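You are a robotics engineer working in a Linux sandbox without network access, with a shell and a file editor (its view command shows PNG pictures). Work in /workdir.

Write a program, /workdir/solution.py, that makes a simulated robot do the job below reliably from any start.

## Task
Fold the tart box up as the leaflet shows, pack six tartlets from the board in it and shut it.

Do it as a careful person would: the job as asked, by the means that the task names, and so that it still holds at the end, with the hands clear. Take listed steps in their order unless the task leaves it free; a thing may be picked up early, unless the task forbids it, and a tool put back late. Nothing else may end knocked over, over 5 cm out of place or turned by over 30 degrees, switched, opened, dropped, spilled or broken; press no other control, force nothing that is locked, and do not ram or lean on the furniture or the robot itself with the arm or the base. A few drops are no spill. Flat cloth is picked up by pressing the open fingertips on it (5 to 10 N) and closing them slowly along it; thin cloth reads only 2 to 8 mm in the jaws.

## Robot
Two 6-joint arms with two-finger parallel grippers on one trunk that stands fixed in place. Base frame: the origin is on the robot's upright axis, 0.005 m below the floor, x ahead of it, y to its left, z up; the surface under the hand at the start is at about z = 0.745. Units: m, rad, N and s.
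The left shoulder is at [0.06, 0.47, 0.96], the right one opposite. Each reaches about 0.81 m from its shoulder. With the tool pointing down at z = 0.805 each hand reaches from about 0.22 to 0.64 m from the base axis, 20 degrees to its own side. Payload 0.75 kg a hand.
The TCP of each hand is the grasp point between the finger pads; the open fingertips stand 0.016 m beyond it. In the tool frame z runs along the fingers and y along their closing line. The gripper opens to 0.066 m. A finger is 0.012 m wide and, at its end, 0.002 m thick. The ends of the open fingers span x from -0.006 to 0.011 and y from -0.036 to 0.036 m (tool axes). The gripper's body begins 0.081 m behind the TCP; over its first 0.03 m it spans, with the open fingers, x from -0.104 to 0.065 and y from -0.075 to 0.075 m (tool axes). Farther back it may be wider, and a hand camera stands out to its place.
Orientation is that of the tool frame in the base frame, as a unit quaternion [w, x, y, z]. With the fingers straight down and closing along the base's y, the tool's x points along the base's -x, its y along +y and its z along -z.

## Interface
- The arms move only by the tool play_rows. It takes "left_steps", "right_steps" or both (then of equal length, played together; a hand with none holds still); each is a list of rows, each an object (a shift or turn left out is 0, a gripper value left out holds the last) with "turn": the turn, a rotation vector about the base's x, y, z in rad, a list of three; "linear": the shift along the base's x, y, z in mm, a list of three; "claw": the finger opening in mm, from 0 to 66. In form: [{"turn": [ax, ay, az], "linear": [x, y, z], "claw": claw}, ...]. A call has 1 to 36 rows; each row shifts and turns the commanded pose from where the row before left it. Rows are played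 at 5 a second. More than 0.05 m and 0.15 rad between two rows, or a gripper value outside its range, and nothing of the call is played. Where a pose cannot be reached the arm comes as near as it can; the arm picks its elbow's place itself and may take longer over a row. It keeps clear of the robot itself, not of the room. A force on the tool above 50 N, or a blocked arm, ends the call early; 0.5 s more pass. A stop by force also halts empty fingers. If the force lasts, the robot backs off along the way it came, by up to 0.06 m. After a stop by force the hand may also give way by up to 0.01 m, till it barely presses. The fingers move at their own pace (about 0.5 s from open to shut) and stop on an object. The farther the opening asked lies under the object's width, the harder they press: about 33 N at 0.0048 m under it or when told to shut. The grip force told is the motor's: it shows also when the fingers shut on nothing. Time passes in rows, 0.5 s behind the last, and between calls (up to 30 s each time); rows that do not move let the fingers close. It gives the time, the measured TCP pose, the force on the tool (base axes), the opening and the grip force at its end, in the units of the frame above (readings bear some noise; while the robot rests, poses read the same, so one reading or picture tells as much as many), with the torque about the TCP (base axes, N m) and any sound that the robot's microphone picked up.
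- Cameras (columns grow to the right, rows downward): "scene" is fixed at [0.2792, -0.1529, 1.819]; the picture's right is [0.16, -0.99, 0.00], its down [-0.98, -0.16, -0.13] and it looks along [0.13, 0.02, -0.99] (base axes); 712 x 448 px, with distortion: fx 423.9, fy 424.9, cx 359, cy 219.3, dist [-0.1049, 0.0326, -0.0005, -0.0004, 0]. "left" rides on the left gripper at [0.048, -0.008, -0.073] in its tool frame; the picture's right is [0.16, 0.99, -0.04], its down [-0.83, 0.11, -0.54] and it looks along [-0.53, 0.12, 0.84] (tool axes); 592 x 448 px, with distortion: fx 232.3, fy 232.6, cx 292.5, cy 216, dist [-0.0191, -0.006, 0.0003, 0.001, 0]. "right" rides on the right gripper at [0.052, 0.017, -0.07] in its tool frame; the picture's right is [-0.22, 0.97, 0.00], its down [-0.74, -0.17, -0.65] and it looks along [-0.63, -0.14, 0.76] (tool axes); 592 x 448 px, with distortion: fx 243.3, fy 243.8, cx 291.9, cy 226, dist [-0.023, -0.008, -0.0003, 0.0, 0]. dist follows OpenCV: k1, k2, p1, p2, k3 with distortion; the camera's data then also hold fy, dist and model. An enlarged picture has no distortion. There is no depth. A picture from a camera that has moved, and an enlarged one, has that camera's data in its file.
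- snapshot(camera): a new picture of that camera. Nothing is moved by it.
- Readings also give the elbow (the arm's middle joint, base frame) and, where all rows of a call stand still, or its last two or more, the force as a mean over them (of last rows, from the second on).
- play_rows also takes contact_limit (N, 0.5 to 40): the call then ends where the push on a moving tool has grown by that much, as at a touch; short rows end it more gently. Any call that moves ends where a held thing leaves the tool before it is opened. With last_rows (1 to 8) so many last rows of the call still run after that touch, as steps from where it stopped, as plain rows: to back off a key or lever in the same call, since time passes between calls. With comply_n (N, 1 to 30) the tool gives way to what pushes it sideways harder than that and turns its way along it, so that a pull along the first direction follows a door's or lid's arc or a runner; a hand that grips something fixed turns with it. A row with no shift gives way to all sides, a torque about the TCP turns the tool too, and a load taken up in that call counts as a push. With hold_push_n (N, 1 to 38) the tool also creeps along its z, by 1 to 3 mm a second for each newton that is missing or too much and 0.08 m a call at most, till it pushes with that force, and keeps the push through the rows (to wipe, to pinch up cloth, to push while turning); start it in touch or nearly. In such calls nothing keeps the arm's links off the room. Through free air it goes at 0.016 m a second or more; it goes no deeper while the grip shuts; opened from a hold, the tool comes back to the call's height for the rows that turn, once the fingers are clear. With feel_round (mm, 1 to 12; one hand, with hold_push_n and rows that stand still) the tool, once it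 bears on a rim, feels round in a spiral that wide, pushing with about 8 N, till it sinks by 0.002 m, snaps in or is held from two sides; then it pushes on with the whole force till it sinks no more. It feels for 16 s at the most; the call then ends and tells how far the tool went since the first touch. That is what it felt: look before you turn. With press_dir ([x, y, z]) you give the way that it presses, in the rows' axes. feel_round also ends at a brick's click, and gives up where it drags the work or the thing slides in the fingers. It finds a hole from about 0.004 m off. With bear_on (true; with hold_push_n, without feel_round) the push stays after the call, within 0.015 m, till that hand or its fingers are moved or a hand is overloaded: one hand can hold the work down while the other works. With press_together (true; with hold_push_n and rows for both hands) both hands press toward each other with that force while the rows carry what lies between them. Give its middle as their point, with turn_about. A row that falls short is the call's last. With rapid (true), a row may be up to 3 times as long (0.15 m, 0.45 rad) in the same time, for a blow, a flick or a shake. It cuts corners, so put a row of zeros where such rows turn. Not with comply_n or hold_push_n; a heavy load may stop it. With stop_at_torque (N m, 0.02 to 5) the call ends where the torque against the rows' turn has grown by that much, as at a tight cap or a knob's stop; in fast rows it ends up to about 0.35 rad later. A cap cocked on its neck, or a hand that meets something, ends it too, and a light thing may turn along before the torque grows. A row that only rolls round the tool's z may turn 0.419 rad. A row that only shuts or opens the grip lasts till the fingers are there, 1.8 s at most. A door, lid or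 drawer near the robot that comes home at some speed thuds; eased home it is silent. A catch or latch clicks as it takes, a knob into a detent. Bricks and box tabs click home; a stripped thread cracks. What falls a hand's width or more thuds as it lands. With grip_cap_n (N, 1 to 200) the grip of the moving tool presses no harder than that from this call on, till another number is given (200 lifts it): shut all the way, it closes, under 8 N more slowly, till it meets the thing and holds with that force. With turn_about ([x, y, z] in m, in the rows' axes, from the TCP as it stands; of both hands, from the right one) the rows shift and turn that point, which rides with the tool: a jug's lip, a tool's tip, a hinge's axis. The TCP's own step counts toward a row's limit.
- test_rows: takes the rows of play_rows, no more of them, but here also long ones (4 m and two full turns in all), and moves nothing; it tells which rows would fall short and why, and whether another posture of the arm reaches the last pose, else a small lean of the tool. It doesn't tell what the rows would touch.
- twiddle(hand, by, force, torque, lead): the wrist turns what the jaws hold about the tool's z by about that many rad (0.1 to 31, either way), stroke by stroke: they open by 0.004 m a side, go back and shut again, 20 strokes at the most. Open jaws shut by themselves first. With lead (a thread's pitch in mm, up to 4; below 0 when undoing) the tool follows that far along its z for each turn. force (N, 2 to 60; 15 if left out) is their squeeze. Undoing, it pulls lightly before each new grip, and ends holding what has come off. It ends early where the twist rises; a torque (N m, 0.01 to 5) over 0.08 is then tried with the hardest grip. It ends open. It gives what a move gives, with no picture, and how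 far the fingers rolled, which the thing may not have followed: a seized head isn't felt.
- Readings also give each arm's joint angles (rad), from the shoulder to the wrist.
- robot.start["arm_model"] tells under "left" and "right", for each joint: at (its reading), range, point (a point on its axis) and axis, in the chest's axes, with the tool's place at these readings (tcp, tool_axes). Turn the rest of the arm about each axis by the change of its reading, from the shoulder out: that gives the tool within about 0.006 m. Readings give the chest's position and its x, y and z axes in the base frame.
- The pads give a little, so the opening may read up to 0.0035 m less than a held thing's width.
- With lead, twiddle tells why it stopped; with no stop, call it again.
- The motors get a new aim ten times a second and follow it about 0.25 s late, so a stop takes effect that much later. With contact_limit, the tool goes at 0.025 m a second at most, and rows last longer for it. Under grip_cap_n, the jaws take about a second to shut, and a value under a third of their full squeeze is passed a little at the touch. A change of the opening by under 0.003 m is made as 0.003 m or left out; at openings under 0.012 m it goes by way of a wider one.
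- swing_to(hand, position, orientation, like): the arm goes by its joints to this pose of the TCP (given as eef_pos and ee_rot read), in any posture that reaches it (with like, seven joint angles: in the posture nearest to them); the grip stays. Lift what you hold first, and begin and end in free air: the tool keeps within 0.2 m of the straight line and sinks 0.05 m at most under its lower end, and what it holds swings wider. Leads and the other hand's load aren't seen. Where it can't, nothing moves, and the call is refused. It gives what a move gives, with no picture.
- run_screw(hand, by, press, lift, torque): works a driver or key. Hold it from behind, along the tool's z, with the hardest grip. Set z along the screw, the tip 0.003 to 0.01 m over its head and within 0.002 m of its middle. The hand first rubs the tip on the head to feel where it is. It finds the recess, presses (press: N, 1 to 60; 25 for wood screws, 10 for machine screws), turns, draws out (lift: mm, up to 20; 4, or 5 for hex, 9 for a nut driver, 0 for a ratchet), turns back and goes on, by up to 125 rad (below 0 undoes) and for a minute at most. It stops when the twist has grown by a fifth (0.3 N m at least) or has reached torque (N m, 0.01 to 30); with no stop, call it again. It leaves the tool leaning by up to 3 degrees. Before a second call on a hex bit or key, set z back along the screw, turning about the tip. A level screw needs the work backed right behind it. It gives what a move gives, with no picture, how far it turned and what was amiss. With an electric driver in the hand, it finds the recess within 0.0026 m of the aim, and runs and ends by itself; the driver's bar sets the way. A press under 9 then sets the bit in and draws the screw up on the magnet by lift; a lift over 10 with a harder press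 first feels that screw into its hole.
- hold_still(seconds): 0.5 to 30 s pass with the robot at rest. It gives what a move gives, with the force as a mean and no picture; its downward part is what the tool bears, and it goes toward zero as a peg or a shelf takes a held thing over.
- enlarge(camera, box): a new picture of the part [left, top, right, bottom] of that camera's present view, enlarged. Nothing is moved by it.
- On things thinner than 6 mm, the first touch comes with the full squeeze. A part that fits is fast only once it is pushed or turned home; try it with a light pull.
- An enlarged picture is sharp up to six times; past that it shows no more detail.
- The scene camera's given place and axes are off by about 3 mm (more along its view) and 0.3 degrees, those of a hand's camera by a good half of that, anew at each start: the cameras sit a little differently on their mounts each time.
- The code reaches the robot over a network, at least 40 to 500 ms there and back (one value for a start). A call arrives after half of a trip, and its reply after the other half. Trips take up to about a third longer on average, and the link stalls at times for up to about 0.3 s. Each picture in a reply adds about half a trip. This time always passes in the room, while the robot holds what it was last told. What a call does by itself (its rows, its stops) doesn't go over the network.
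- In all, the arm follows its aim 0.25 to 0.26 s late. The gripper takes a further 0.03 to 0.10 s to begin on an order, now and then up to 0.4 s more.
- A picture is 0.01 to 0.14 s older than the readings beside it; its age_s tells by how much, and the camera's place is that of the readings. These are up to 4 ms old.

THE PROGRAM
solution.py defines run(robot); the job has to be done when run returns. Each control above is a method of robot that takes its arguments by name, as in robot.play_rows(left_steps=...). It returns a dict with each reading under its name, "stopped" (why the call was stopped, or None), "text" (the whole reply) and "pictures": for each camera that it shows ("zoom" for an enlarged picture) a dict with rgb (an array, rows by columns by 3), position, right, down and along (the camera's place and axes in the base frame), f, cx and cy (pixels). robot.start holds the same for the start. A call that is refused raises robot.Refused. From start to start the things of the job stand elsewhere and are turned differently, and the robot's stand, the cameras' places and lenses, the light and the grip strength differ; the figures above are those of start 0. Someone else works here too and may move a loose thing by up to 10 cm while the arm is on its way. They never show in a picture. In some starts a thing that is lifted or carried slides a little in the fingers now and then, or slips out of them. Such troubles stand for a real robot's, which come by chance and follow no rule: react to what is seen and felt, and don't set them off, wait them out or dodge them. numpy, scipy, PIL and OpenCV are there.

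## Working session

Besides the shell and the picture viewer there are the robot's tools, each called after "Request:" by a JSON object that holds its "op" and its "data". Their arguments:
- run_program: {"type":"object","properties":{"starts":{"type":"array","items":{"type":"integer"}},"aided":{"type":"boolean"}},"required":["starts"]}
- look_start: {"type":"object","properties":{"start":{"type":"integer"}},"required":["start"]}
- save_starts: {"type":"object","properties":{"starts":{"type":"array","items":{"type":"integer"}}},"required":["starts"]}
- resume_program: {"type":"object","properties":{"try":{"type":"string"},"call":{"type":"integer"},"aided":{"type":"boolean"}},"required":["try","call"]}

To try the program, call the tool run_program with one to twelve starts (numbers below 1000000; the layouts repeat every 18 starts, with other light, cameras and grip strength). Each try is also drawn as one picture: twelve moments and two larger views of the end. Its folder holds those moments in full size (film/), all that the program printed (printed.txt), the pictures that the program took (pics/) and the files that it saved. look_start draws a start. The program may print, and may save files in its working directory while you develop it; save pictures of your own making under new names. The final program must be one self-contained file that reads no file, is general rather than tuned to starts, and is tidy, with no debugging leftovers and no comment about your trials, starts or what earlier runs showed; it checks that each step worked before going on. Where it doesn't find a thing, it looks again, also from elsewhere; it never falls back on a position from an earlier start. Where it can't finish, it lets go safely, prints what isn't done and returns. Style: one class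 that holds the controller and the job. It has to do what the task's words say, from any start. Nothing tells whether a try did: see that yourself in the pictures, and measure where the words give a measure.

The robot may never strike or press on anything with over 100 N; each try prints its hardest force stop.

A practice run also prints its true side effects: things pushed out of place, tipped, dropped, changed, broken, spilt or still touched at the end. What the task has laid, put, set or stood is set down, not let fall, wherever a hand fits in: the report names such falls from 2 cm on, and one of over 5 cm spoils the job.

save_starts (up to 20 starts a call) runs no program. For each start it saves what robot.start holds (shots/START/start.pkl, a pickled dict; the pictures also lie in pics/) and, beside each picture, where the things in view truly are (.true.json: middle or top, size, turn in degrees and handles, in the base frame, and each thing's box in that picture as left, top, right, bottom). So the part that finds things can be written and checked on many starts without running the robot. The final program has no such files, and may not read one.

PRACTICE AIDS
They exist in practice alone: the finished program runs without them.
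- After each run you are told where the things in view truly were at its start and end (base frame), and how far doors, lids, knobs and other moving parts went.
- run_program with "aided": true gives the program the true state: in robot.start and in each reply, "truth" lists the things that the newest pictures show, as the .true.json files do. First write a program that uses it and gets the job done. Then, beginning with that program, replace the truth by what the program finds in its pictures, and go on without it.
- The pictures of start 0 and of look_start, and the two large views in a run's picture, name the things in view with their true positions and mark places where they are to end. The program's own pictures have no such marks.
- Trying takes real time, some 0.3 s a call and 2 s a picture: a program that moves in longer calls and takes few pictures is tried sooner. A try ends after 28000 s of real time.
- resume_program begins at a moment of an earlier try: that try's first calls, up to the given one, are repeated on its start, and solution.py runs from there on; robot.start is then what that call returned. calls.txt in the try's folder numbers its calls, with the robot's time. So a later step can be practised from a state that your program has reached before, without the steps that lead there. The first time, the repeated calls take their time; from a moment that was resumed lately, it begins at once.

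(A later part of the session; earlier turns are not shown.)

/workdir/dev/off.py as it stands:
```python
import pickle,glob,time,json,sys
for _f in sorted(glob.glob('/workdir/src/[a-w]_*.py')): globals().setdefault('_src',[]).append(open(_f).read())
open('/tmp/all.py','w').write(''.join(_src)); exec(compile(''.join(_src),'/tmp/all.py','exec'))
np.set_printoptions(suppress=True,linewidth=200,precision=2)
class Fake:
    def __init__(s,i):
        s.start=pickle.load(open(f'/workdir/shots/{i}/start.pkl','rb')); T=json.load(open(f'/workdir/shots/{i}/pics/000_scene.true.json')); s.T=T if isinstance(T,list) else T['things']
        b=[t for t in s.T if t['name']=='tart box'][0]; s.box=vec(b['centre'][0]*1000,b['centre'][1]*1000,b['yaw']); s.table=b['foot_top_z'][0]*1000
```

```bash
cd /workdir && cat src/i_pack* src/j_shut*
```

```text
    # ---- Packing

    def filling_fit(self, picture, floor, places, margin):
        """A grid around some places, and how well each point fits the round yellow filling of a tartlet standing at this height."""
        low, high = places[:, :2].min(0) - margin, places[:, :2].max(0) + margin
        grid = np.dstack(np.mgrid[low[0]:high[0], low[1]:high[1]])
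        view = self.top_view(picture, floor + TARTLET_HEIGHT - 2, grid)
        slope = np.array(np.gradient(cv2.GaussianBlur(np.log(np.maximum(view @ vec(1, 1, -1), 0) + 20), (0, 0), 0.6)))
        offsets = np.mgrid[-25:26, -25:26]
        ring = np.exp(-(np.hypot(*offsets) - FILLING_RADIUS) ** 2 / 0.8)
        inwards = -offsets * ring / ring.sum() / FILLING_RADIUS
        fit = sum(cv2.filter2D(part / (np.hypot(*slope) + 0.02), -1, kernel) for part, kernel in zip(slope, inwards))
        return grid, fit * (cv2.blur(yellowness(view), (25, 25)) > 0.18)

    def find_tartlets(self, picture, floor, places, margin):
        """The tartlets near some places that stand at about this height: x, y and the height of their foot over the table."""
        grid, fit = self.filling_fit(picture, floor, places, margin)
        peaks = (fit > FILLING_FIT) & (fit == cv2.dilate(fit, np.ones((41, 41))))
        found, eye = grid[peaks][np.argsort(-fit[peaks])], self.camera(picture)[0]
        feet = np.where(self.in_box(found), CARD, BOARD * on_grid(self.board, found))
        return np.c_[found + (found - eye[:2]) * ((floor - feet) / (eye[2] - self.table))[:, None], feet]

    def see_tartlets(self):
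        """Map the table anew, and tell where the tartlets stand. Those that the scene camera doesn't show are sought from above."""
        def views():
            for margin in (100, 250):
                yield self.close_up(np.c_[area, np.full(len(area), self.table)], margin), BOARD, area, margin
            yield self.view_from_above(self.box[:2], 190), CARD, area[-1:], 130
            yield self.view_from_above(area.mean(0), 250), BOARD, area, 150

        self.map_table(self.picture("scene"))
        area, tartlets = np.r_[GRID[self.board > 0], [self.box[:2]]], np.zeros((0, 3))
        for view in views():
            for tartlet in self.find_tartlets(*view):
                if (np.linalg.norm(tartlets - tartlet, axis=1) > 30).all():
                    tartlets = np.r_[tartlets, [tartlet]]
            if len(tartlets) >= len(SEATS):
                break
            print("only", len(tartlets))  # DEV
        tartlets = tartlets[:len(SEATS)]
        for tartlet in tartlets[~self.in_box(tartlets)]:
            self.heights[np.linalg.norm(GRID - tartlet[:2], axis=2) < TARTLET_RADIUS + 10] = tartlet[2] + TARTLET_HEIGHT
        return tartlets

    def in_box(self, places):
        return (abs((places[:, :2] - self.box[:2]) @ self.box_frame()[1][:2, :2]) < (96, 86)).all(1)

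    def on_tartlet(self, place, yaw, lean, claw):
        """The fingers on both sides of a tartlet, the hand leaning about the line they close on."""
        axes = about(Z, yaw) @ about(Y, lean) @ tool_axes(-Z, Y)
        return waypoint(place + Z * (self.table + 19) + axes[:, 2] * 9.5, axes, claw, speed=12)

    def plan_transfer(self, tartlets, movable, goal, yaws):
        """The hand, the tartlet and the way of least effort to bring one of the movable tartlets to the goal."""
        def cost(hand, place, yaw, lean, claw, others):
            point = self.on_tartlet(place, yaw, lean, claw)
            effort = self.effort(hand, [shifted(point, Z * (CARRY_HEIGHT - place[2])), point])
            if effort > 100 or self.joints(hand, point["tcp"], point["axes"], JOINT_GIVE) is None:
                return np.inf
            tops = np.c_[tartlets[others] + Z * (self.table + TARTLET_HEIGHT), np.full(others.sum(), TARTLET_RADIUS)]
            return effort + np.interp(finger_room(point, np.r_[tops, rim]), (-20, -2, 3, 10), (600, 60, 15, 0))

        rim, inside, plans = np.c_[self.box_outline(), np.ones(len(RIM_POINT))], self.in_box(tartlets), []
        endings = sorted((cost(hand, goal, yaw, lean, 57, ~(movable & inside)), hand, yaw, lean)
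                         for hand in HANDS for yaw in yaws for lean in range(-36, 37, 9))
        for end_cost, hand, yaw, lean in endings:
            if end_cost < min([200] + [plan[0] for plan in plans]):
                for k in np.flatnonzero(movable):
                    opening, others = 58 if inside[k] else 66, np.arange(len(tartlets)) != k
                    passed = (np.linalg.norm(np.linspace(tartlets[k], goal, 40)[:, None] - tartlets[others], axis=2).min(0) < 42).sum()
                    plans += [(end_cost + cost(hand, tartlets[k], yaw + twist, lean, opening, others) + abs(twist) / 20 + 8 * passed,
                               hand, k, yaw, twist, lean, opening) for twist in range(-165, 166, 15)]
        for total, hand, k, yaw, twist, lean, opening in sorted(plans)[:200]:
            stations = np.r_[[(*tartlets[k], yaw + twist)],
                             np.linspace((*tartlets[k, :2], CARRY_HEIGHT, yaw + twist), (*goal[:2], CARRY_HEIGHT, yaw), 6), [(*goal, yaw)]]
            way = [self.on_tartlet(station[:3], station[3], lean, TARTLET_GRIP) for station in stations]
            if total < 250 + 250 * inside[k] and self.effort(hand, way) < 100:
                print("transfer", hand, round(total), tartlets[k], round(yaw), twist, lean)  # DEV
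                return hand, tartlets[k], way, opening
        return None

    def tartlet_offset(self, hand, place, least_fit=FILLING_FIT):
        """How far from a place the hand's camera sees a tartlet, or None. Its known size gives its height."""
        picture, found = self.picture(hand), []
        for rise in range(-9, 10):
            grid, fit = self.filling_fit(picture, place[2] + rise, place[None], 42)
            fit *= np.linalg.norm(grid - place[:2], axis=2) < 16
            found.append((fit.max(), *(grid.reshape(-1, 2)[fit.argmax()] - place[:2]), rise))
        print("offset", np.round(max(found), 2).tolist())  # DEV
        return np.array(max(found)[1:]) if max(found)[0] > least_fit else None

    def holds_tartlet(self, hand):
        tcp, axes = self.pose(hand)
        middle, ring = tcp + axes @ vec(3, 0, 7.5), np.c_[cos(np.arange(0, 360, 20)), sin(np.arange(0, 360, 20))]
        view = self.top_view(self.picture(hand), middle[2] - self.table, middle[:2] + np.multiply.outer((4, 8, 12), ring))
        print("holds", np.percentile(yellowness(view) * 100, (10, 50)).round(), round(self.gap(hand), 1), self.reading[hand + "_grip_force"])  # DEV
        return self.reading[hand + "_grip_force"] > 0.6 or np.median(yellowness(view)) > 0.23

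    def bring(self, hand, way):
        """Move with a tartlet. So light a grip is at times felt as lost, so the camera decides whether it is."""
        for _ in range(6):
            try:
                self.settle(hand, way, 2.5, carrying=True)
                return True
            except Trouble:
                self.move(**{hand: [shifted(self.here(hand), Z * max(45 - self.tip_height(hand), 0), claw=TARTLET_GRIP, speed=5)]})
                if not self.holds_tartlet(hand):
                    return False
                way = way[np.argmin([np.linalg.norm(point["tcp"] - self.pose(hand)[0]) for point in way]):]
        self.settle(hand, way, 2.5)
        return True

    def transfer(self, hand, tartlet, way, opening, aside=np.zeros(3)):
        """Carry a tartlet along a way, low and lightly held, and tell whether it got there.

        It comes down `aside` of its goal, clear of its neighbours, and is then eased over.
        """
        self.approach(hand, [dict(way[1], claw=opening)] * 2)
        offset = self.tartlet_offset(hand, tartlet)
        if offset is None:
            return False
        way = [shifted(point, offset if k < 2 else offset * Z) for k, point in enumerate(way)]
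        grasp = way[0]
        self.settle(hand, [shifted(grasp, Z * 20, claw=opening)], 2.5)
        nearer = self.tartlet_offset(hand, tartlet, 0.5)
        if nearer is None or np.linalg.norm((nearer - offset)[:2]) > 6:
            return False
        self.settle(hand, [dict(grasp, claw=opening)], 2.5)
        self.move(**{hand: [grasp] * 8}, grip_cap_n=2)
        down = shifted(way[-1], -self.lag(hand) * Z)
        held = (self.bring(hand, [shifted(grasp, Z * 24, speed=5)]) and self.holds_tartlet(hand)
                and self.bring(hand, [*way[1:-2], shifted(way[-2], aside), shifted(down, aside + Z * 28)]) and self.holds_tartlet(hand)
                and self.bring(hand, [shifted(down, aside + Z * 5), shifted(down, Z * 4, speed=4)]))
        if held:
            self.move(**{hand: [dict(down, speed=2)]})
        released = dict(self.here(hand), claw=57)
        self.move(**{hand: [released] * 5})
        self.move(**{hand: [shifted(released, Z * 14, speed=4), self.aloft(hand, released)]})
        return held

    def pass_on(self, tartlets, movable):
        """Set a tartlet down on the part of the board that the other hand reaches."""
        spots = GRID[depth_in(self.board) > 34]
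        spots = spots[(np.linalg.norm(spots[:, None] - tartlets[:, :2], axis=2) > 66).all(1)]
        for spot in spots[np.linalg.norm(spots - SHOULDER["left"][:2], axis=1).argsort()][:200:20]:
            plan = self.plan_transfer(tartlets, movable, np.r_[spot, BOARD], range(0, 360, 30))
            if plan:
                self.transfer(*plan)
                self.park(plan[0])
                return
        raise Trouble("no tartlet is in reach")

    def pack(self):
        """Fill the seats. Only a tartlet that was set down counts; one that slipped into the box is taken up again."""
        if not self.filled.any():
            self.carry("packing")
        for _ in range(20):
            self.look({"back wall": 4})
            tartlets = self.see_tartlets()
            origin, axes = self.box_frame()
            seats = origin * (1, 1, 0) + SEATS @ axes.T
            seated = np.linalg.norm(tartlets[:, None] - seats, axis=2) < 16
            self.filled &= seated.any(0)
            if self.filled.all() or len(tartlets) != 6: print("tarts", ((tartlets - origin) @ axes)[self.in_box(tartlets), :2].round().astype(int).tolist(), len(tartlets))  # DEV
            if self.filled.all():
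                return
            seat, loose = self.filled.argmin(), ~seated[:, self.filled].any(1)
            astray = loose & self.in_box(tartlets)
            plan = self.plan_transfer(tartlets, astray if astray.any() else loose, seats[seat], self.box[2] + vec(0, 180))
            if plan:
                self.filled[seat] = self.transfer(*plan, axes @ X * 6 * np.sign(SEATS[seat, 0]))
                self.park(plan[0])
            else:
                self.pass_on(tartlets, loose)
        raise Trouble("the tartlets are not all in the box")

    # ---- Shutting

    def lengthwise(self, hold, place, lean, gap=0.0, finger=0, push=(0, 0), speed=10):
        """The front (-1) or rear (1) fingertip at a place (y, z) over the box's middle line, the hand leaning backwards."""
        sense, aside = hold
        along = (-Y * sin(lean) - Z * cos(lean)) * cos(aside) + X * sin(aside)
        return dict(self.at(vec(0, *place), along, (Y * cos(lean) - Z * sin(lean)) * sense, gap, finger=finger * sense, speed=speed,
                            push=vec(0, *push)), hold=hold, lean=lean)

    def backing(self, hold):
        """The left hand's way from the lid to behind the back wall."""
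        return [self.lengthwise(hold, (y, z), lean) for y, z, lean in ((10, 120, 45), (112, 75, 25), (106, 28, 10), (94, 28, 10))]

    def pressing_lid(self, hold, above, span=110, gap=0):
        return self.lengthwise(hold, on_lid(above, span), 45, gap, -1, -2 * vec(sin(above), cos(above)))

    def lower_lid(self):
        """The right hand holds the box while the left swings the back wall up and the lid over."""
        def swing(hold):
            under = (383, 60, 24), (343, 30, 24), (243, 50, 24), (223, 54, 36), (203, 58, 48), (183, 62, 60), (163, 60, 66), (135, 57, 66)
            over = (84, 75, 50), (76, 95, 30), (67, 110, 10), (58, 110, 0), (49, 110, 0), (28, 110, 0)
            return [self.lengthwise(hold, (y, z), 45, gap, 1) for y, z, gap in under] + [self.pressing_lid(hold, *step) for step in over]

        grip = self.hold_box()
        self.look()
        way = self.best_ways(left=[swing(hold) + self.backing(hold) for hold in LID_HOLDS])[:-5]
        hold = way[0]["hold"]
        self.follow("left", way, within=3)
        self.release_box(grip)
        # A box that slides ahead under the finger leaves its back wall leaning; the finger then follows it.
        for above in (25, 21, 18):
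            self.move([self.pressing_lid(hold, above + 10), self.pressing_lid(hold, above)])
            self.angles.update({"back wall": 90, "lid": 90 - above})
            self.look(LID_ANGLES)
            if self.angles["back wall"] > 86:
                break
        return hold

    def cornering(self, hold, lean, place, push=0.0, depth=29):
        """One fingertip on the lid's flap, `depth` below the other one, which keeps the lid down."""
        return self.lengthwise(hold, place, lean, depth / sin(24 - lean) - 2, -1, (push, -2), speed=4)

    def tuck_lid_flap(self, behind, span, fold):
        """The right hand takes the lid over by its front crease and folds the flap in, while the left backs the box.

        The left hand ends on the lid again. Returns whether the flap went in.
        """
        def right(*place, **more):
            return self.cornering(way[0]["hold"], way[0]["lean"], *place, **more)

        def left(push=0.0):
            return self.lengthwise(behind, (94, 28), 10, push=(-push, 0), speed=4)

        def hand_back(above):
            self.move(self.backing(behind)[2:0:-1] + [self.lengthwise(behind, on_lid(above + by, 105), 35) for by in (15, 0)])

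        self.move([self.pressing_lid(behind, 25)])
        self.angles.update({"back wall": 90, "lid": 65})
        way = self.best_ways(right=[[self.cornering((sense, aside), lean, on_lid_flap(above, 62), depth=35) for above in (50, 40, 25, 12)]
                                    for sense in (1, -1) for aside in (0, 12, 24) for lean in (-32, -39, -45)])
        self.approach("right", [shifted(point, self.box_frame()[1] @ Y * -38, push=np.zeros(3)) for point in way])
        self.look({**LID_ANGLES, "lid flap": 15}, ["right"])
        flap = np.clip(self.angles["lid flap"], 55, 72)
        self.settle("right", [right(on_lid_flap(36, flap), depth=32)], 2.5)
        self.move(right=[right(on_lid_flap(above, angle, span), depth=32) for above, angle in ((30, flap), (25, flap), (24, flap + 16))])
        self.move(self.backing(behind))
        # Only the flap's spring keeps the lid shut, so it is folded no farther than it takes to clear the wall.
        push = 1.5
        for above, angle in [(24, 86), (24, 96)] + [(above, fold) for above in (24, 24, 20, 16, 13, 10.5)]:
            self.move([left(push / 2)], [right(on_lid_flap(above, angle, span), push)])
            _, short, low = self.lag("right") - self.lag("left") * Y
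            print("tuck", round(push, 1), self.lag("right") - self.lag("left"))  # DEV
            push = max(push + 0.35 * short, 0)
            if push > 8 or low < -7:
                self.move([left()], [right(on_lid_flap(24, 86, span), depth=35)])
                hand_back(22)
                self.move(right=[right((y, 112), depth=50) for y in (-90, -125)])
                return False
        self.move([left()], [right((y, 53), push) for y, push in ((-77, 2), (-78, 0))])
        if not self.still_folded(LID_ANGLES, LID_ESCAPED, (90, 80, 98), trust=0.1):
            raise Trouble("the lid has slipped from under the finger")
        self.look({**LID_ANGLES, "lid flap": 25})
        hand_back(7)
        self.move(right=[right((-86, 64)), dict(right((-125, 105)), speed=15)])
        return True

    def press_lid(self, behind):
        """Press the lid all the way home, unless it is blocked high up; if it is only level, it comes up again."""
        for above, push in (6, 3), (3, 3), (0, 3), (-3, 4), (-4, 7), (-4, 11):
            self.move([self.lengthwise(behind, on_lid(above, 110), 35, push=(-push / 3, -push), speed=4)] * 2)
            ajar = self.tip_height("left") - on_lid(0, 110)[1]
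            if ajar > 18 or (push > 5 and ajar < -2):
                break
        self.move([self.lengthwise(behind, on_lid(above, 110), 35, speed=3) for above in (0, 8)])

    def lid_is_shut(self):
        middle = self.box_frame()[0][None]
        self.angles.update(zip(LID_ANGLES, LID_SPRUNG))
        showing = self.find_tartlets(self.close_up(np.r_[middle, middle + Z * 130], 170), CARD, middle, 100)
        return len(showing) < 2 and self.still_folded(LID_ANGLES, LID_SPRUNG)

    def shut_lid(self):
        if self.angles["lid"] > 20 and self.lid_is_shut():
            way = self.best_ways(left=[[self.lengthwise(hold, on_lid(above, 105), 35) for above in (40, 18)] for hold in LID_HOLDS])
            self.follow("left", way)
            behind = way[0]["hold"]
        else:
            self.look(dict.fromkeys(LID_ANGLES, 12))
            behind = self.lower_lid()
            if not any(self.tuck_lid_flap(behind, span, fold) for span, fold in ((25, 106), (21, 110), (27, 114))):
                raise Trouble("the lid's flap won't go in behind the front wall")
        self.press_lid(behind)
        self.park(*HANDS)
        self.call("hold_still", seconds=5)
        if not self.lid_is_shut():
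            raise Trouble("the lid springs open")
```

```bash
cd /workdir && sed -n '/== mark packed/,$p' runs/154_start309/out.txt | cut -c1-220; cat dev/harness.py
```

```text
== mark packed 617 t=1342
618 look (0 -0 -0) bw~13 l~16 lf~51 313/68 
623 look (-2 -1 -0)  251/78 box=(1 -2 -1)
630 look (-1 -30 -2) bw~89 l~62 lf~50 127/65 box=0 l=56 bw=90 lf=58
634 look (1 -37 -3) bw~94 l~50 lf~56 261/86 lbe=90 l=52 lf=-8
tuck 1.5 [-3.2  7.2  2.4]
tuck 4.0 [-2.  -9.2  2.7]
tuck 0.8 [-2.7 -6.5  3.6]
tuck 0 [-3.  -7.2  4. ]
tuck 0 [-4.4 -5.6  5. ]
tuck 0 [-4.1 -5.3  4.3]
tuck 0 [-3.8 -5.1  4.7]
tuck 0 [-4.5 -4.5  4.6]
fit (82, 48, 65) 75 98
fit (90, 80, 98) 77 121
648 look (0 0 0) bw~90 l~80 lf~98 41/132 box=(-2 -7 -1) l=80 lf=-10
649 hand_back: L(-0.3 -18.8 68.4) F(-6 7 1) g0.0/16 lf=-9
651 press_lid: L(-2.0 -22.6 59.7) F(-8 11 2) g0.0/16 box=(-4 -9 0) l=85 lf=-8
652 press_lid: L(-1.2 -27.4 58.1) F(2 -1 2) g0.0/16 box=(-4 -10 0) l=86
653 press_lid: L(-1.1 -27.9 54.3) F(2 -1 3) g0.0/16 l=88
654 press_lid: L(-1.7 -29.4 54.0) F(-5 7 8) g0.0/16 box=(-5 -11 0)
655 press_lid: L(-1.5 -30.4 53.7) F(2 -1 12) g0.0/16 box=(-5 -12 0) lf=-12
656 press_lid: L(-1.4 -30.8 53.3) F(6 -3 17) g0.0/16 box=(-5 -13 0) l=89 lf=-19
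657 press_lid: L(-5.6 -24.9 63.0) F(5 -8 -2) g0.0/16 box=(-8 -10 -1) l=87 bw=87 lf=-8
Trouble shutting the lid: the lid springs open
666 look (-10 -11 1) bw~55 l~51 lf~55 214/102 box=(1 -3 -0)
plan 224 748
669 look (-2 0 0)  196/67 box=(1 -2 -1) lbe=88
plan 241 60
675 look (0 -1 -0) bw~87 l~68 lf~48 80/76 llw=92 l=72 bw=85 lf=-7 rlw=94
680 look (1 -0 0) bw~90 l~68 lf~23 226/86 box=0
tuck 1.5 [ 5.4 -2.4  1.8]
tuck 0.7 [ 4.3 -2.5  1.1]
tuck 0 [3.5 1.8 1.6]
tuck 0.6 [2.7 1.6 1.3]
tuck 1.2 [3.4 2.1 3.8]
tuck 1.9 [3.8 2.2 2.6]
tuck 2.7 [4.  2.2 3.7]
tuck 3.5 [ 3.1 -1.3  1.1]
fit (82, 48, 65) 48 119
fit (90, 80, 98) 41 137
695 look (0 0 0) bw~90 l~80 lf~98 23/84 box=(1 -6 -1) lbe=90 l=91 bw=88 lf=-8 rbe=89
696 hand_back: L(2.6 -16.3 66.8) F(-8 11 2) g0.0/17 
698 press_lid: L(2.6 -19.3 59.5) F(-8 12 1) g0.0/17 box=(-0 -10 0) l=86 bw=89 lf=-4
699 press_lid: L(1.6 -20.8 54.0) F(-8 11 3) g0.0/17 box=(-1 -10 0) l=89 bw=90
700 press_lid: L(2.4 -23.5 54.0) F(-7 10 5) g0.0/17 box=(-1 -12 0)
701 press_lid: L(3.0 -27.2 53.8) F(-3 4 9) g0.0/17 box=(0 -15 0) lf=-8
702 press_lid: L(3.0 -27.2 53.4) F(5 -5 13) g0.0/18 box=(-1 -15 0) lf=-13
703 press_lid: L(3.1 -27.7 53.2) F(2 -0 16) g0.0/18 box=(-1 -16 0) lf=-18
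704 press_lid: L(-0.9 -21.8 63.4) F(8 -10 -1) g0.0/18 box=(-4 -13 0) l=86 bw=87 lf=-8
fit (53, 52, 55) 220 121
fit (90, 90, 90, 90, 90, 90, 90) 139 142
Trouble shutting the lid: the lid springs open
fit (53, 52, 55) 213 127
fit (90, 90, 90, 90, 90, 90, 90) 138 140
715 look (-4 -14 1) bw~55 l~55 lf~56 199/126 box=(-0 -2 -0)
plan 298 765
720 look (1 -0 0)  182/73 box=(0 -3 -0) lbe=88
plan 315 62
726 look (0 -2 -0) bw~90 l~67 lf~51 88/82 box=0 llw=91 l=72 bw=85 lf=-7 rlw=92
731 look (0 0 0) bw~90 l~69 lf~21 239/89 l=73
tuck 1.5 [3.3 0.7 2.2]
tuck 1.7 [ 0.6 -0.8  0.6]
tuck 1.5 [-1.   1.7  1.3]
tuck 2.1 [-1.7  1.4  0.9]
tuck 2.6 [1.9 2.  2.2]
tuck 3.2 [1.8 2.  2.1]
tuck 4.0 [-0.2 -1.7  1.2]
tuck 3.4 [ 0.6 -2.5  1.1]
fit (82, 48, 65) 42 125
fit (90, 80, 98) 39 137
746 look (0 0 0) bw~90 l~80 lf~98 25/144 box=(-1 -5 -0) lbe=90 l=90 bw=88 lf=-3 rbe=90
747 hand_back: L(2.2 -17.1 65.2) F(-7 12 2) g0.0/17 bw=89 lf=-4
749 press_lid: L(1.8 -20.7 57.8) F(-7 12 2) g0.0/17 box=(-2 -8 -0) l=87 lf=-5
750 press_lid: L(1.9 -22.3 54.1) F(-8 12 4) g0.0/17 box=(-2 -9 -0) l=88 bw=90
751 press_lid: L(1.9 -24.9 54.0) F(-2 4 5) g0.0/17 box=(-2 -11 1)
752 press_lid: L(2.6 -27.2 53.8) F(1 0 9) g0.0/17 box=(-2 -13 1) lf=-8
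753 press_lid: L(2.7 -27.7 53.5) F(-5 9 14) g0.0/18 box=(-2 -14 1) lf=-13
754 press_lid: L(2.4 -28.6 53.2) F(-2 7 17) g0.0/17 box=(-2 -15 1) l=89 lf=-18
755 press_lid: L(-2.3 -22.6 63.7) F(7 -13 -3) g0.0/16 box=(-6 -12 1) l=85 bw=88 lf=-8
fit (53, 52, 55) 263 116
fit (90, 90, 90, 90, 90, 90, 90) 152 138
Trouble shutting the lid: the lid springs open
Not done shut
== mark end 763 t=1635


import zlib, pickle, builtins, traceback, time
np.set_printoptions(suppress=True, linewidth=200, precision=1)
_f=open('out.txt','w')
def print(*a): builtins.print(*a,file=_f,flush=True)
_s=lambda a,k=1:'('+' '.join('%.*f'%(k,x) for x in a)+')'
_n=lambda n:''.join(w[0] for w in n.split())
class Dev(TartBoxJob):
    def __init__(s,robot):
        s.n=0; s.T={}; s.log=[]; s.tips={h:0 for h in HANDS}; s.shown={}; s.t0=None; s.quiet=False; s.looking=None; s.take(robot.start); super().__init__(robot)
    def take(s,r):
        for t in r.get('truth',[]):
            if t['name']!='tartlet': s.T[t['name'].replace('tart box ','')]=t
        N={t['name']:t for t in r.get('truth',[])}
        if 'tart box lid' in N and 'tart box' in N and 'tart box back wall' not in N:
            b=N['tart box']; d=(np.array(N['tart box lid']['pivot'])-b['centre'])*1000@about(Z,b['yaw']); s.T['back wall']=dict(now=bearing((d[1]-86.5,d[2]-b['tilt']*1.5))-b['tilt'])
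        if 'truth' in r: s.fresh=[t['name'].replace('tart box ','') for t in r['truth']]; s.tarts=[t for t in r['truth'] if t['name']=='tartlet']
    def call(s,c,**k):
        s.n+=1; r=super().call(c,**k); s.take(r)
        if c!='snapshot' and c!='enlarge':
            extra=[l for l in r['text'].split('\n') if not l.startswith(('time','left_','right_','chest','left joints','right joints','stops so far','head pan'))]
            if extra: print('  !!',[e[:200] for e in extra])
        return r
    def tbox(s):
        b=s.T['tart box']; t=vec(b['centre'][0]*1000,b['centre'][1]*1000,b['yaw'])
        if s.t0 is None: s.t0=s.box-t
        return t+s.t0
    def truth(s):
        if not s.T: return ''
        d=s.tbox()-s.box; now={'box':(_s(np.r_[d[:2]@about(Z,s.box[2])[:2,:2],d[2]],0) if abs(d).max()>1.6 else '0')+('tilt%g'%s.T['tart box']['tilt'] if s.T['tart box']['tilt'] else '')}
        now.update({_n(n):'%.0f'%(round(t['now'])+0.) for n,t in s.T.items() if 'now' in t})
        o=' '.join('%s=%s'%kv for kv in now.items() if s.shown.get(kv[0],'0')!=kv[1]); s.shown=now; return o
    def sync(s,box=True):
        s.angles.update({n:t['now'] for n,t in s.T.items() if n in s.angles})
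        if box: s.box=s.tbox()
    def move(s,left=(),right=(),**k):
        import sys; fr=sys._getframe(1); n=s.n
        while fr.f_code.co_name in ('settle','travel','follow'): fr=fr.f_back
        tag=fr.f_code.co_name; K=SPLIT.get(tag)
        if K and (not len(left) or not len(right)):
            for i in range(0,max(len(left),len(right)),K): s.move1(tag,left[i:i+K],right[i:i+K],**k)
        else: s.move1(tag,left,right,**k)
    def move1(s,tag,left,right,**k):
        n=s.n
        try: super().move(left,right,**k)
        finally:
            for h,w in zip(HANDS,(left,right)):
                if len(w): SERVO.append((s.n,tag,h,s.joints(h,*s.wanted[h]),s.motors(h),s.heading[h].copy(),s.lead[h].copy(),s.push[h],s.reading[h+'_contact_force']))
            o='%d %s:'%(s.n,tag); c,B=s.box_frame()
            for h,w in zip(HANDS,(left,right)):
                if not len(w):
                    if tag in SPLIT and s.push[h].any(): o+=' %sF%s'%(h[0],_s(s.reading[h+'_contact_force']@B,0))
                    continue
                p,R=s.pose(h); g=s.gap(h); sd=np.sign(w[-1]['tip'][1]); tp=lambda k:_s((p+R@vec(3,k*(g/2+1),16)-c)@B)
                o+=' %s%s%s F%s g%.1f/%.0f'%(h[0].upper(),tp(sd),tp(-sd) if sd else '',_s(s.reading[h+'_contact_force']@B,0),g,s.reading[h+'_grip_force'])+(' z%s y%s'%(_s(R[:,2]@B,2),_s(R[:,1]@B,2)) if tag in SPLIT else '')
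            if s.n>n and not s.quiet and tag not in QUIET: print(o,s.truth())
    def picture(s,camera,reply=None):
        p=super().picture(camera,reply)
        if reply is not s.robot.start: s.log.append(dict(n=s.n,pic={k:v for k,v in p.items() if k not in('smooth','rgb')},png=cv2.imencode('.png',p['rgb'])[1],state=s.state(),look=s.looking,motors={h:s.motors(h) for h in HANDS},gaps={h:s.gap(h) for h in HANDS}))
        return p
    def state(s): return pickle.loads(pickle.dumps({k:v for k,v in s.__dict__.items() if not callable(v) and k not in('overview','robot','log','reading','heights','room','support','board')}))
    def close_up(s,*a):
        p=super().close_up(*a)
        if s.looking and AIDED: s.sync(False)
        return p
    def look(s,*a,**k):
        b=s.box.copy(); an=dict(s.angles); s.looking=(s.n,a,k)
        if AIDED: s.sync(False)
        try: r=super().look(*a,**k)
        finally: s.looking=None
        d=s.box-b
        print('%d look'%s.n,_s(np.r_[d[:2]@about(Z,b[2])[:2,:2],d[2]],0),' '.join('%s~%.0f'%(_n(n),s.angles[n]) for n in dict(a[0] if a else ())),'%d/%d'%s.counts,s.truth())
        if AIDED:
            s.sync(False); d=s.tbox()-s.box
            if abs(d).max()>4: s.sync()
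        return r
    def find_blank(s):
        super().find_blank()
        if s.T: s.t0=None; s.tbox()
    def mark(s,name): open('state_%s.pkl'%name,'wb').write(zlib.compress(pickle.dumps({**s.state(),**{k:np.minimum(s.__dict__[k],250).astype(s.__dict__[k].dtype).round() for k in ('heights','support','board') if k in s.__dict__},'stage':name}))); print('== mark',name,s.n,'t=%.0f'%s.reading['time'])
SERVO=[]; SPLIT={}
QUIET={'calibrate','park','hover','hold_down','approach','lift_off','carry','release_box','hold_box','transfer','bring','hover','bend','crease','fold_front_ear','seat_far_ear','fold_back_ears','raise_back_wall'}
STATE=None; AIDED=True
def run(robot):
    extra=not {'scene','zoom'}&set(robot.start.get('pictures',()))
    if extra: robot.start={**robot.start,**robot.hold_still(seconds=0.5),**robot.snapshot(camera='scene')}
    g=Dev(robot)
    if STATE: g.__dict__.update(pickle.loads(zlib.decompress(STATE))); g.__dict__.pop('room',0); g.n+=2*extra; g.take(robot.start); g.overview=g.picture('scene')
    try: exp(g)
    except Trouble as e: print('TROUBLE',e,[f.name for f in traceback.extract_tb(e.__traceback__)])
    except Exception: print(traceback.format_exc()[-700:])
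    finally: g.mark('end'); pickle.dump(g.log,open('log.pkl','wb')); pickle.dump(SERVO,open('servo.pkl','wb'))
```

```bash
cd /workdir && ls runs/154_start309 runs/154_start309/film && ls runs/154_start309/pics | tail -30 && for s in 301 303 308 313 314 316 317; do echo "--- $s"; sed -n '/== mark packed/,$p' runs/154_start$s/out.txt | grep -v '^tuck' | cut -c1-150 | tail -9; done
```

```text
runs/154_start309:
calls.txt
film
film.png
log.pkl
out.txt
pics
printed.txt
servo.pkl
solution.py
state_back.pkl
state_be.pkl
state_cal.pkl
state_ears.pkl
state_end.pkl
state_flat.pkl
state_front.pkl
state_packed.pkl
state_sides.pkl

runs/154_start309/film:
00_0s.png
01_32s.png
02_112s.png
03_193s.png
04_313s.png
05_446s.png
06_693s.png
07_866s.png
08_1046s.png
09_1168s.png
10_1414s.png
11_1635s.png
747_zoom.json
747_zoom.png
748_zoom.json
748_zoom.png
760_zoom.json
760_zoom.png
761_zoom.json
761_zoom.png
766_zoom.json
766_zoom.png
767_zoom.json
767_zoom.png
768_zoom.json
768_zoom.png
773_zoom.json
773_zoom.png
779_zoom.json
779_zoom.png
784_zoom.json
784_zoom.png
785_right.json
785_right.png
799_zoom.json
799_zoom.png
800_zoom.json
800_zoom.png
812_zoom.json
812_zoom.png
813_zoom.json
813_zoom.png
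--- 301
649 press_lid: L(2.2 -21.5 55.4) F(-2 6 3) g0.0/22 lf=91 l=89
650 press_lid: L(2.0 -21.7 50.7) F(-3 5 3) g0.0/21 lf=89 l=91
651 press_lid: L(2.4 -23.5 47.5) F(-3 8 8) g0.0/22 bw=91 l=92 rs=89
652 press_lid: L(2.8 -24.8 47.2) F(-4 9 12) g0.0/21 box=(1 -2 0)
653 press_lid: L(-0.3 -24.9 66.6) F(3 -4 -4) g0.0/21 bw=90 lf=87 l=93
fit (53, 52, 55) 156 237
fit (90, 90, 90, 90, 90, 90, 90) 279 40
== mark shut 657 t=1603
== mark end 657 t=1603
--- 303
626 press_lid: L(0.9 -23.1 56.2) F(-4 6 3) g0.0/24 lf=89 llw=92 l=90
627 press_lid: L(1.0 -23.6 50.9) F(-4 6 4) g0.0/25 lf=87 l=92
628 press_lid: L(-1.0 -25.0 45.2) F(-2 4 4) g0.0/25 bw=88 lf=85 l=95
629 press_lid: L(-0.5 -26.1 45.1) F(-2 4 9) g0.0/25 
630 press_lid: L(-4.1 -23.7 62.8) F(4 -7 -4) g0.0/24 
fit (53, 52, 55) 198 242
fit (90, 90, 90, 90, 90, 90, 90) 325 58
== mark shut 634 t=1340
== mark end 634 t=1340
--- 308
638 press_lid: L(0.3 -26.3 58.9) F(0 -1 2) g0.0/23 box=(0 -3 -1) lf=89 l=90 bw=87
639 press_lid: L(0.4 -26.3 54.1) F(-3 2 3) g0.0/23 lf=88 l=92
640 press_lid: L(-0.1 -25.8 47.1) F(-5 5 5) g0.0/23 lf=85 l=95 bw=88
641 press_lid: L(-0.1 -26.8 46.8) F(-3 6 10) g0.0/22 lf=86 l=94 bw=89
642 press_lid: L(-1.7 -23.1 64.7) F(5 -7 -3) g0.0/24 lf=85 l=95 bw=88
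fit (53, 52, 55) 194 134
fit (90, 90, 90, 90, 90, 90, 90) 292 25
== mark shut 646 t=1756
== mark end 646 t=1756
--- 313
566 press_lid: L(3.2 -24.3 56.7) F(-3 6 4) g0.0/23 box=(1 -2 -0) lf=93 l=86
567 press_lid: L(2.9 -24.8 49.2) F(-4 5 3) g0.0/24 lf=90 l=90
568 press_lid: L(2.9 -26.3 45.3) F(0 2 4) g0.0/23 bw=91 lf=89 l=92
569 press_lid: L(3.0 -26.3 45.0) F(-2 5 8) g0.0/24 box=(1 -3 -0) bw=89 lf=88
570 press_lid: L(-0.8 -24.5 64.2) F(4 -5 -4) g0.0/24 box=(-0 -2 -0) bw=88 lf=87
fit (53, 52, 55) 263 134
fit (90, 90, 90, 90, 90, 90, 90) 249 73
== mark shut 574 t=1417
== mark end 574 t=1417
--- 314
551 press_lid: L(1.7 -21.7 53.9) F(-2 6 4) g0.0/23 l=89 lf=91
552 press_lid: L(1.4 -21.9 49.5) F(-4 5 4) g0.0/24 l=91 lf=89
553 press_lid: L(1.8 -23.6 48.0) F(-4 8 10) g0.0/23 box=(2 -2 -0) l=92
554 press_lid: L(2.3 -24.9 47.9) F(-3 8 13) g0.0/23 box=(2 -3 -0)
555 press_lid: L(0.2 -22.7 65.4) F(3 -4 -5) g0.0/23 l=94 lf=86 bw=88
fit (53, 52, 55) 159 221
fit (90, 90, 90, 90, 90, 90, 90) 278 25
== mark shut 559 t=1304
== mark end 559 t=1304
--- 316
533 press_lid: L(-0.5 -24.7 55.8) F(-3 6 4) g0.0/25 lf=88 l=91 rlw=94
534 press_lid: L(-0.3 -25.8 51.3) F(-2 4 4) g0.0/25 lf=87 l=93
535 press_lid: L(0.2 -27.1 47.3) F(-2 3 7) g0.0/25 bw=89 lf=86 l=94
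536 press_lid: L(-0.0 -27.8 47.3) F(-1 3 10) g0.0/25 bw=90 lf=87 l=93
537 press_lid: L(-2.5 -24.9 66.7) F(3 -5 -4) g0.0/25 bw=87 lf=85 l=95
fit (53, 52, 55) 320 71
fit (90, 90, 90, 90, 90, 90, 90) 338 24
== mark shut 541 t=1266
== mark end 541 t=1266
--- 317
617 press_lid: L(3.4 -22.7 55.1) F(-1 2 4) g0.0/23 box=(0 -5 -1) lf=93 l=87
618 press_lid: L(3.7 -23.7 51.8) F(2 -0 4) g0.0/23 box=(1 -6 -1) lf=91 l=89 bw=91
619 press_lid: L(3.3 -23.8 46.2) F(1 1 6) g0.0/23 box=(0 -6 -1) lf=88 l=92 bw=90
620 press_lid: L(3.3 -24.0 45.8) F(-0 5 12) g0.0/23 
621 press_lid: L(1.0 -22.0 66.5) F(-0 -0 -4) g0.0/23 box=(-2 -6 -1)
fit (53, 52, 55) 140 230
fit (90, 90, 90, 90, 90, 90, 90) 281 30
== mark shut 625 t=1417
== mark end 625 t=1417
```

```bash
cd /workdir && cat src/h_back*; grep -n "lf=\|llw=\|rlw=" runs/154_start309/out.txt | cut -c1-200 | head -40
```

```text
    # ---- The back and the lid

    def astride(self, name, angles, place, along, sense):
        """The fingertips shut on a panel. The place and the way they point are given as on the flat blank."""
        axes, shift = panel_frames(angles)[name]
        return self.at(axes @ vec(*place, CARD / 2) + shift, axes @ along, axes[:, 2] * sense, 0)

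    def hold_box(self):
        """The right hand takes the near side by its front end, with its bulk turned away from the lid."""
        grips = [self.astride("left side", {"left side": 89}, (-130.5, -46), X * cos(lean) + Y * sin(lean), sense)
                 for sense in (1, -1) for lean in (35, 40)]
        way = self.best_ways(right=[taking(grip, 30) + [dict(grip, push=-Z * 12)] for grip in grips if grip["axes"][2, 0] > 0])
        self.follow("right", [dict(way[1], tcp=way[1]["tcp"] + Z * 45)] + way[1:])
        return way[-1]

    def release_box(self, grip):
        away = self.box_frame()[1] @ vec(-3, -16, 22)
        self.move(right=[backed(grip, 0, claw) for claw in (0, 30, 30)] + [dict(backed(grip, 0, 30), tcp=grip["tcp"] + away * k) for k in (1, (4, 4, 1))])

    def fold_back_ears(self, *names):
        """One finger pushes each ear round and squeezes it against its side, which the other finger backs."""
        def squeezing(sign, sense, lean):
            steps = [(-18, 38, 32), (-18, 38, 32), (8, 36, 18), (22, 27, 16), (30, 12, 16), (33, -5, 16), (31, -18, 14), (25, -27, 10),
                     (17, -32, 6), (11, -34, 4), (7, -35, 3), (7, -35, 3)]
            steps += steps[:3:-1] + [(30, 12, 16)]
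            return [self.at(vec(sign * (96.5 - inside), 83.3 + behind, 28 if 0 < k < len(steps) - 1 else 75), Y * -sin(lean) - Z * cos(lean),
                            X * sense, inside + outside - 2, finger=-sign * sense, speed=9) for k, (inside, behind, outside) in enumerate(steps)]

        grip = self.hold_box()
        self.look()
        for name in names:
            sign = PANELS[PANELS[name][0]][1][0]
            self.follow("left", self.best_ways(left=[squeezing(sign, sense, lean) for sense in (1, -1) for lean in (0, 12)]))
            self.angles[name] = 90
        self.release_box(grip)

    def fold_lid_wing(self, name):
        self.carry(name)
        self.raise_flap(name, 28)
        self.bend(self.flap(name), 174)

    def fold_lid_flap(self, name):
        """Fold the flap just so far that it can be tucked in."""
        for end in (122, 130, 138):
            self.raise_flap(name, 28)
            if self.angles[name] > 57:
                return
            self.bend(self.flap(name), end)

    def raise_back_wall(self, name):
        """The right hand tips the box; the left gets a finger under the lid and swings it up, which creases the back wall."""
        def sweep(sense, lean, aside):
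            steps = [(262, 80), (246, 9), (196, 9)] + [(194 * cos(a), 194 * sin(a)) for a in (*range(12, 93, 10), 96, *range(90, 29, -10))]
            return [self.at(vec(0, 86.5 + s, z), about(Z, aside) @ vec(0, -sin(lean), -cos(lean)), Y * sense, 64, finger=sense, speed=12)
                    for s, z in steps + [(205, 70), (245, 90)]]

        self.carry("back")
        grip = self.hold_box()
        self.look()
        way = self.best_ways(left=[sweep(sense, lean, aside) for sense in (1, -1) for lean in (40, 45) for aside in (0, 15, 30)])
        self.move(right=[self.tipped(grip, -Y * 88, 8)])
        self.follow("left", way[:3])
        if self.lag("left")[1] < -7:
            self.move(way[1::-1])
            self.move(right=[backed(grip, 0, 0)])
            raise Trouble("the finger doesn't get under the lid")
        self.move(right=[backed(grip, 0, 0), grip])
        self.move(way[3:])
        self.angles[name] = 28
        self.release_box(grip)

    def fold_back(self):
        self.carry("back")
        self.insist(self.fold_back_ears, 86, "left back ear", "right back ear")
        self.mark("be")  # DEV
        for side in ("right", "left"):
            self.insist(self.fold_lid_wing, 88, side + " lid wing")
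        self.insist(self.fold_lid_flap, 45, "lid flap")
        self.mark("flat")  # DEV
        self.insist(self.raise_back_wall, 12, "back wall")
125:254 pry: L(66.9 228.2 3.7)(95.9 228.4 27.8) F(6 1 27) g35.7/8 box=(-16 -5 1) rlw=42
126:255 pry: L(67.1 229.3 3.4)(134.6 231.0 2.7) F(-4 -1 32) g65.5/0 box=(-17 -5 1) rlw=18
127:259 look (-18 -4 2) rlw~28 220/120 box=0 rlw=20
130:263 pry: L(63.8 227.6 2.8)(85.2 227.4 19.9) F(0 -0 28) g25.4/0 box=(-0 -3 -0) rlw=118
131:264 pry: L(63.6 227.4 3.1)(114.3 227.3 44.1) F(-5 0 21) g63.2/0 rlw=62
134:276 look (-4 -0 -1) rlw~102 207/70 rlw=95
140:286 lift_edge: L(-68.8 228.9 2.3)(-129.0 228.9 1.9) F(-5 1 19) g58.2/6 box=(4 -1 -0) llw=2
141:287 lift_edge: L(-70.9 229.0 2.1)(-138.9 229.0 -0.0) F(4 1 6) g66.0/0 box=0 llw=1
142:288 lift_edge: L(-70.0 228.6 2.1)(-130.3 228.9 -0.1) F(-4 -0 19) g58.4/4 box=(2 -3 -0) llw=2
143:289 lift_edge: L(-68.0 228.0 2.2)(-128.3 228.3 -0.2) F(-4 0 14) g58.4/4 box=(3 -2 -0) llw=1
144:290 lift_edge: L(-65.8 227.9 2.1)(-126.2 228.3 -0.8) F(-4 -1 19) g58.4/4 box=(5 -3 -0) llw=0
146:292 lift_edge: L(-65.4 228.0 2.1)(-125.5 228.4 3.0) F(-6 0 29) g58.1/12 llw=6
147:293 lift_edge: L(-64.3 227.8 1.9)(-124.1 228.1 4.3) F(-9 0 33) g57.8/12 box=(8 -3 -0) llw=8
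148:294 lift_edge: L(-62.8 227.8 2.2)(-122.5 228.1 6.3) F(-10 -0 37) g57.8/12 llw=11
149:295 lift_edge: L(-62.6 227.4 2.1)(-121.9 227.7 8.0) F(-9 1 37) g57.6/11 box=(9 -3 -0) llw=14
150:296 lift_edge: L(-61.7 227.8 2.0)(-120.7 228.1 9.6) F(-7 -2 33) g57.5/13 box=(10 -3 -0) llw=16
151:297 lift_edge: L(-60.8 227.7 2.0)(-119.3 227.9 11.1) F(-9 -1 39) g57.2/13 box=(11 -3 -0) llw=18
153:300 lift_edge: L(-57.3 228.2 4.1)(-107.6 228.4 27.3) F(-1 1 0) g53.4/0 box=(18 -4 -0) llw=16
160:314 lift_edge: L(-65.9 229.4 2.8)(-124.6 229.1 2.1) F(-6 0 25) g56.7/6 box=(5 -1 -0) llw=20
161:315 lift_edge: L(-65.5 229.7 3.2)(-133.4 229.7 -0.3) F(7 -0 19) g66.0/1 llw=18
164:318 lift_edge: L(-63.1 229.4 2.9)(-121.6 229.4 -0.5) F(-5 1 25) g56.6/4 box=(6 -1 -1) llw=17
166:320 lift_edge: L(-63.0 229.4 2.8)(-120.9 229.5 3.5) F(-5 0 30) g55.9/11 llw=24
167:321 lift_edge: L(-62.8 229.5 2.8)(-120.4 229.6 5.4) F(-8 2 36) g55.6/13 llw=27
168:322 lift_edge: L(-62.3 229.5 2.9)(-119.5 229.5 7.0) F(-10 1 40) g55.3/12 box=(7 -1 -1) llw=29
169:323 lift_edge: L(-61.9 229.3 2.7)(-118.5 229.4 8.4) F(-9 1 40) g54.9/12 box=(8 -2 -0) llw=32
170:324 lift_edge: L(-61.6 229.4 2.9)(-117.4 229.3 10.6) F(-8 1 39) g54.3/12 llw=35
171:325 lift_edge: L(-61.5 229.1 2.7)(-116.8 229.1 11.7) F(-9 0 41) g54.0/12 llw=37
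172:326 lift_edge: L(-60.6 229.1 3.0)(-105.8 229.0 24.8) F(-10 -0 46) g48.1/3 box=(9 -2 -0) llw=64
173:327 lift_edge: L(-62.2 229.1 3.2)(-122.3 228.8 32.1) F(6 -0 17) g64.7/0 box=(9 -1 -0) llw=29
176:334 pry: L(-60.5 229.7 3.0)(-120.2 229.7 0.5) F(-7 -1 21) g57.7/10 box=(4 -1 -0) llw=30
177:335 pry: L(-59.2 228.7 3.5)(-75.9 228.7 15.8) F(-1 -0 25) g18.7/2 box=(6 -2 -0) llw=133
178:336 pry: L(-60.3 228.9 3.4)(-112.4 228.9 42.4) F(5 -0 23) g63.1/0 box=(5 -2 -0) llw=70
181:348 look (4 -0 0) llw~105 258/67 box=(1 -2 0) llw=94
185:354 lift_edge: L(1.0 271.1 3.3)(0.5 336.7 2.6) F(5 3 12) g63.6/6 box=(4 -1 0) lf=3
186:355 lift_edge: L(0.3 270.7 3.4)(0.3 337.5 0.2) F(-5 -4 26) g64.9/0 box=(1 -2 0) lf=0
191:360 lift_edge: L(1.5 271.6 3.1)(0.8 335.0 4.0) F(3 6 27) g61.4/12 box=(5 -2 0) lf=6
192:361 lift_edge: L(1.1 270.9 3.1)(0.3 334.1 5.7) F(3 6 37) g61.2/11 box=(5 -3 0) lf=8
193:362 lift_edge: L(1.3 270.7 3.0)(0.4 333.6 7.7) F(6 6 38) g61.0/11 lf=11
194:363 lift_edge: L(1.3 270.5 3.0)(0.4 332.9 9.6) F(5 6 41) g60.8/13 box=(5 -4 0) lf=14
195:364 lift_edge: L(1.1 270.2 3.0)(0.2 332.0 11.8) F(5 7 42) g60.5/13 box=(6 -4 0) lf=18
```

```bash
cd /workdir && cat dev/ps.py dev/lg.py; sed -n '615,640p' runs/154_start309/calls.txt | cut -c1-200; ls runs/154_start309/pics | grep png | tail -26 | tr '\n' ' '
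```

```text
# ps.py run cols width name...
import sys,glob
from PIL import Image, ImageDraw
run,cols,w=sys.argv[1],int(sys.argv[2]),int(sys.argv[3])
fs=[f for n in sys.argv[4:] for f in sorted(glob.glob('/workdir/runs/%s/pics/%s*.png'%(run,n)))]
ims=[Image.open(f).convert('RGB') for f in fs]; h=int(w*0.8)
S=Image.new('RGB',(w*cols,h*(-(-len(ims)//cols))))
for k,(i,f) in enumerate(zip(ims,fs)):
    i.thumbnail((w,h)); ImageDraw.Draw(i).text((3,3),f.split('/')[-1],fill='red'); S.paste(i,(k%cols*w,k//cols*h))
S.save('/tmp/m.png')
exec(open('/workdir/dev/off.py').read())
import zlib
def load(run,n,mark='end'):
    """job rebuilt at the last picture taken at or before call n"""
    d=glob.glob('/workdir/runs/'+run+'*')[0]; L=pickle.load(open(d+'/log.pkl','rb'))
    g=TartBoxJob(Fake(0)); g.__dict__.update(pickle.loads(zlib.decompress(open(d+'/state_%s.pkl'%mark,'rb').read()))); g.__dict__.pop('room',0)
    e=[e for e in L if e['n']<=n][-1]; g.__dict__.update(e['state']); g.overview=pic([e for e in L if e['pic']['camera']=='scene'][0])
    g.motors=lambda h:e['motors'][h]; g.gap=lambda h:e['gaps'][h]
    return g,L
def pic(d):
    p=dict(d['pic'],rgb=cv2.imdecode(d['png'],1)); p['smooth']=cv2.GaussianBlur(p['rgb'].astype(np.float32),(0,0),.7); return p
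615 1342.5 s enlarge
616 1342.7 s snapshot
617 1342.9 s enlarge
618 1343.1 s enlarge
619 1349.8 s play_rows
620 1350.6 s play_rows
621 1351.4 s play_rows
622 1353.2 s play_rows
623 1353.3 s enlarge
624 1358.2 s play_rows
625 1359.0 s play_rows
626 1366.8 s play_rows
627 1368.8 s play_rows
628 1371.6 s play_rows
629 1373.6 s play_rows
630 1373.7 s enlarge
631 1375.2 s play_rows
632 1380.4 s play_rows
633 1380.5 s enlarge
634 1380.7 s snapshot
635 1382.2 s play_rows
636 1385.2 s play_rows
637 1390.2 s play_rows
638 1391.7 s play_rows
639 1392.9 s play_rows
640 1393.9 s play_rows
684_zoom.png 685_right.png 698_zoom.png 699_zoom.png 712_zoom.png 717_zoom.png 718_zoom.png 721_zoom.png 727_zoom.png 731_zoom.png 732_right.png 747_zoom.png 748_zoom.png 760_zoom.png 761_zoom.png 766_zoom.png 767_zoom.png 768_zoom.png 773_zoom.png 779_zoom.png 784_zoom.png 785_right.png 799_zoom.png 800_zoom.png 812_zoom.png 813_zoom.png 
```

```bash
cd /workdir && ls runs/154_start309/pics | grep png | tail -30 | head -6 | tr '\n' ' '; python3 dev/ps.py 154_start309 3 520 673 680 684 685 698 712
```

```text
668_zoom.png 669_zoom.png 674_zoom.png 681_zoom.png 684_zoom.png 685_right.png 
```

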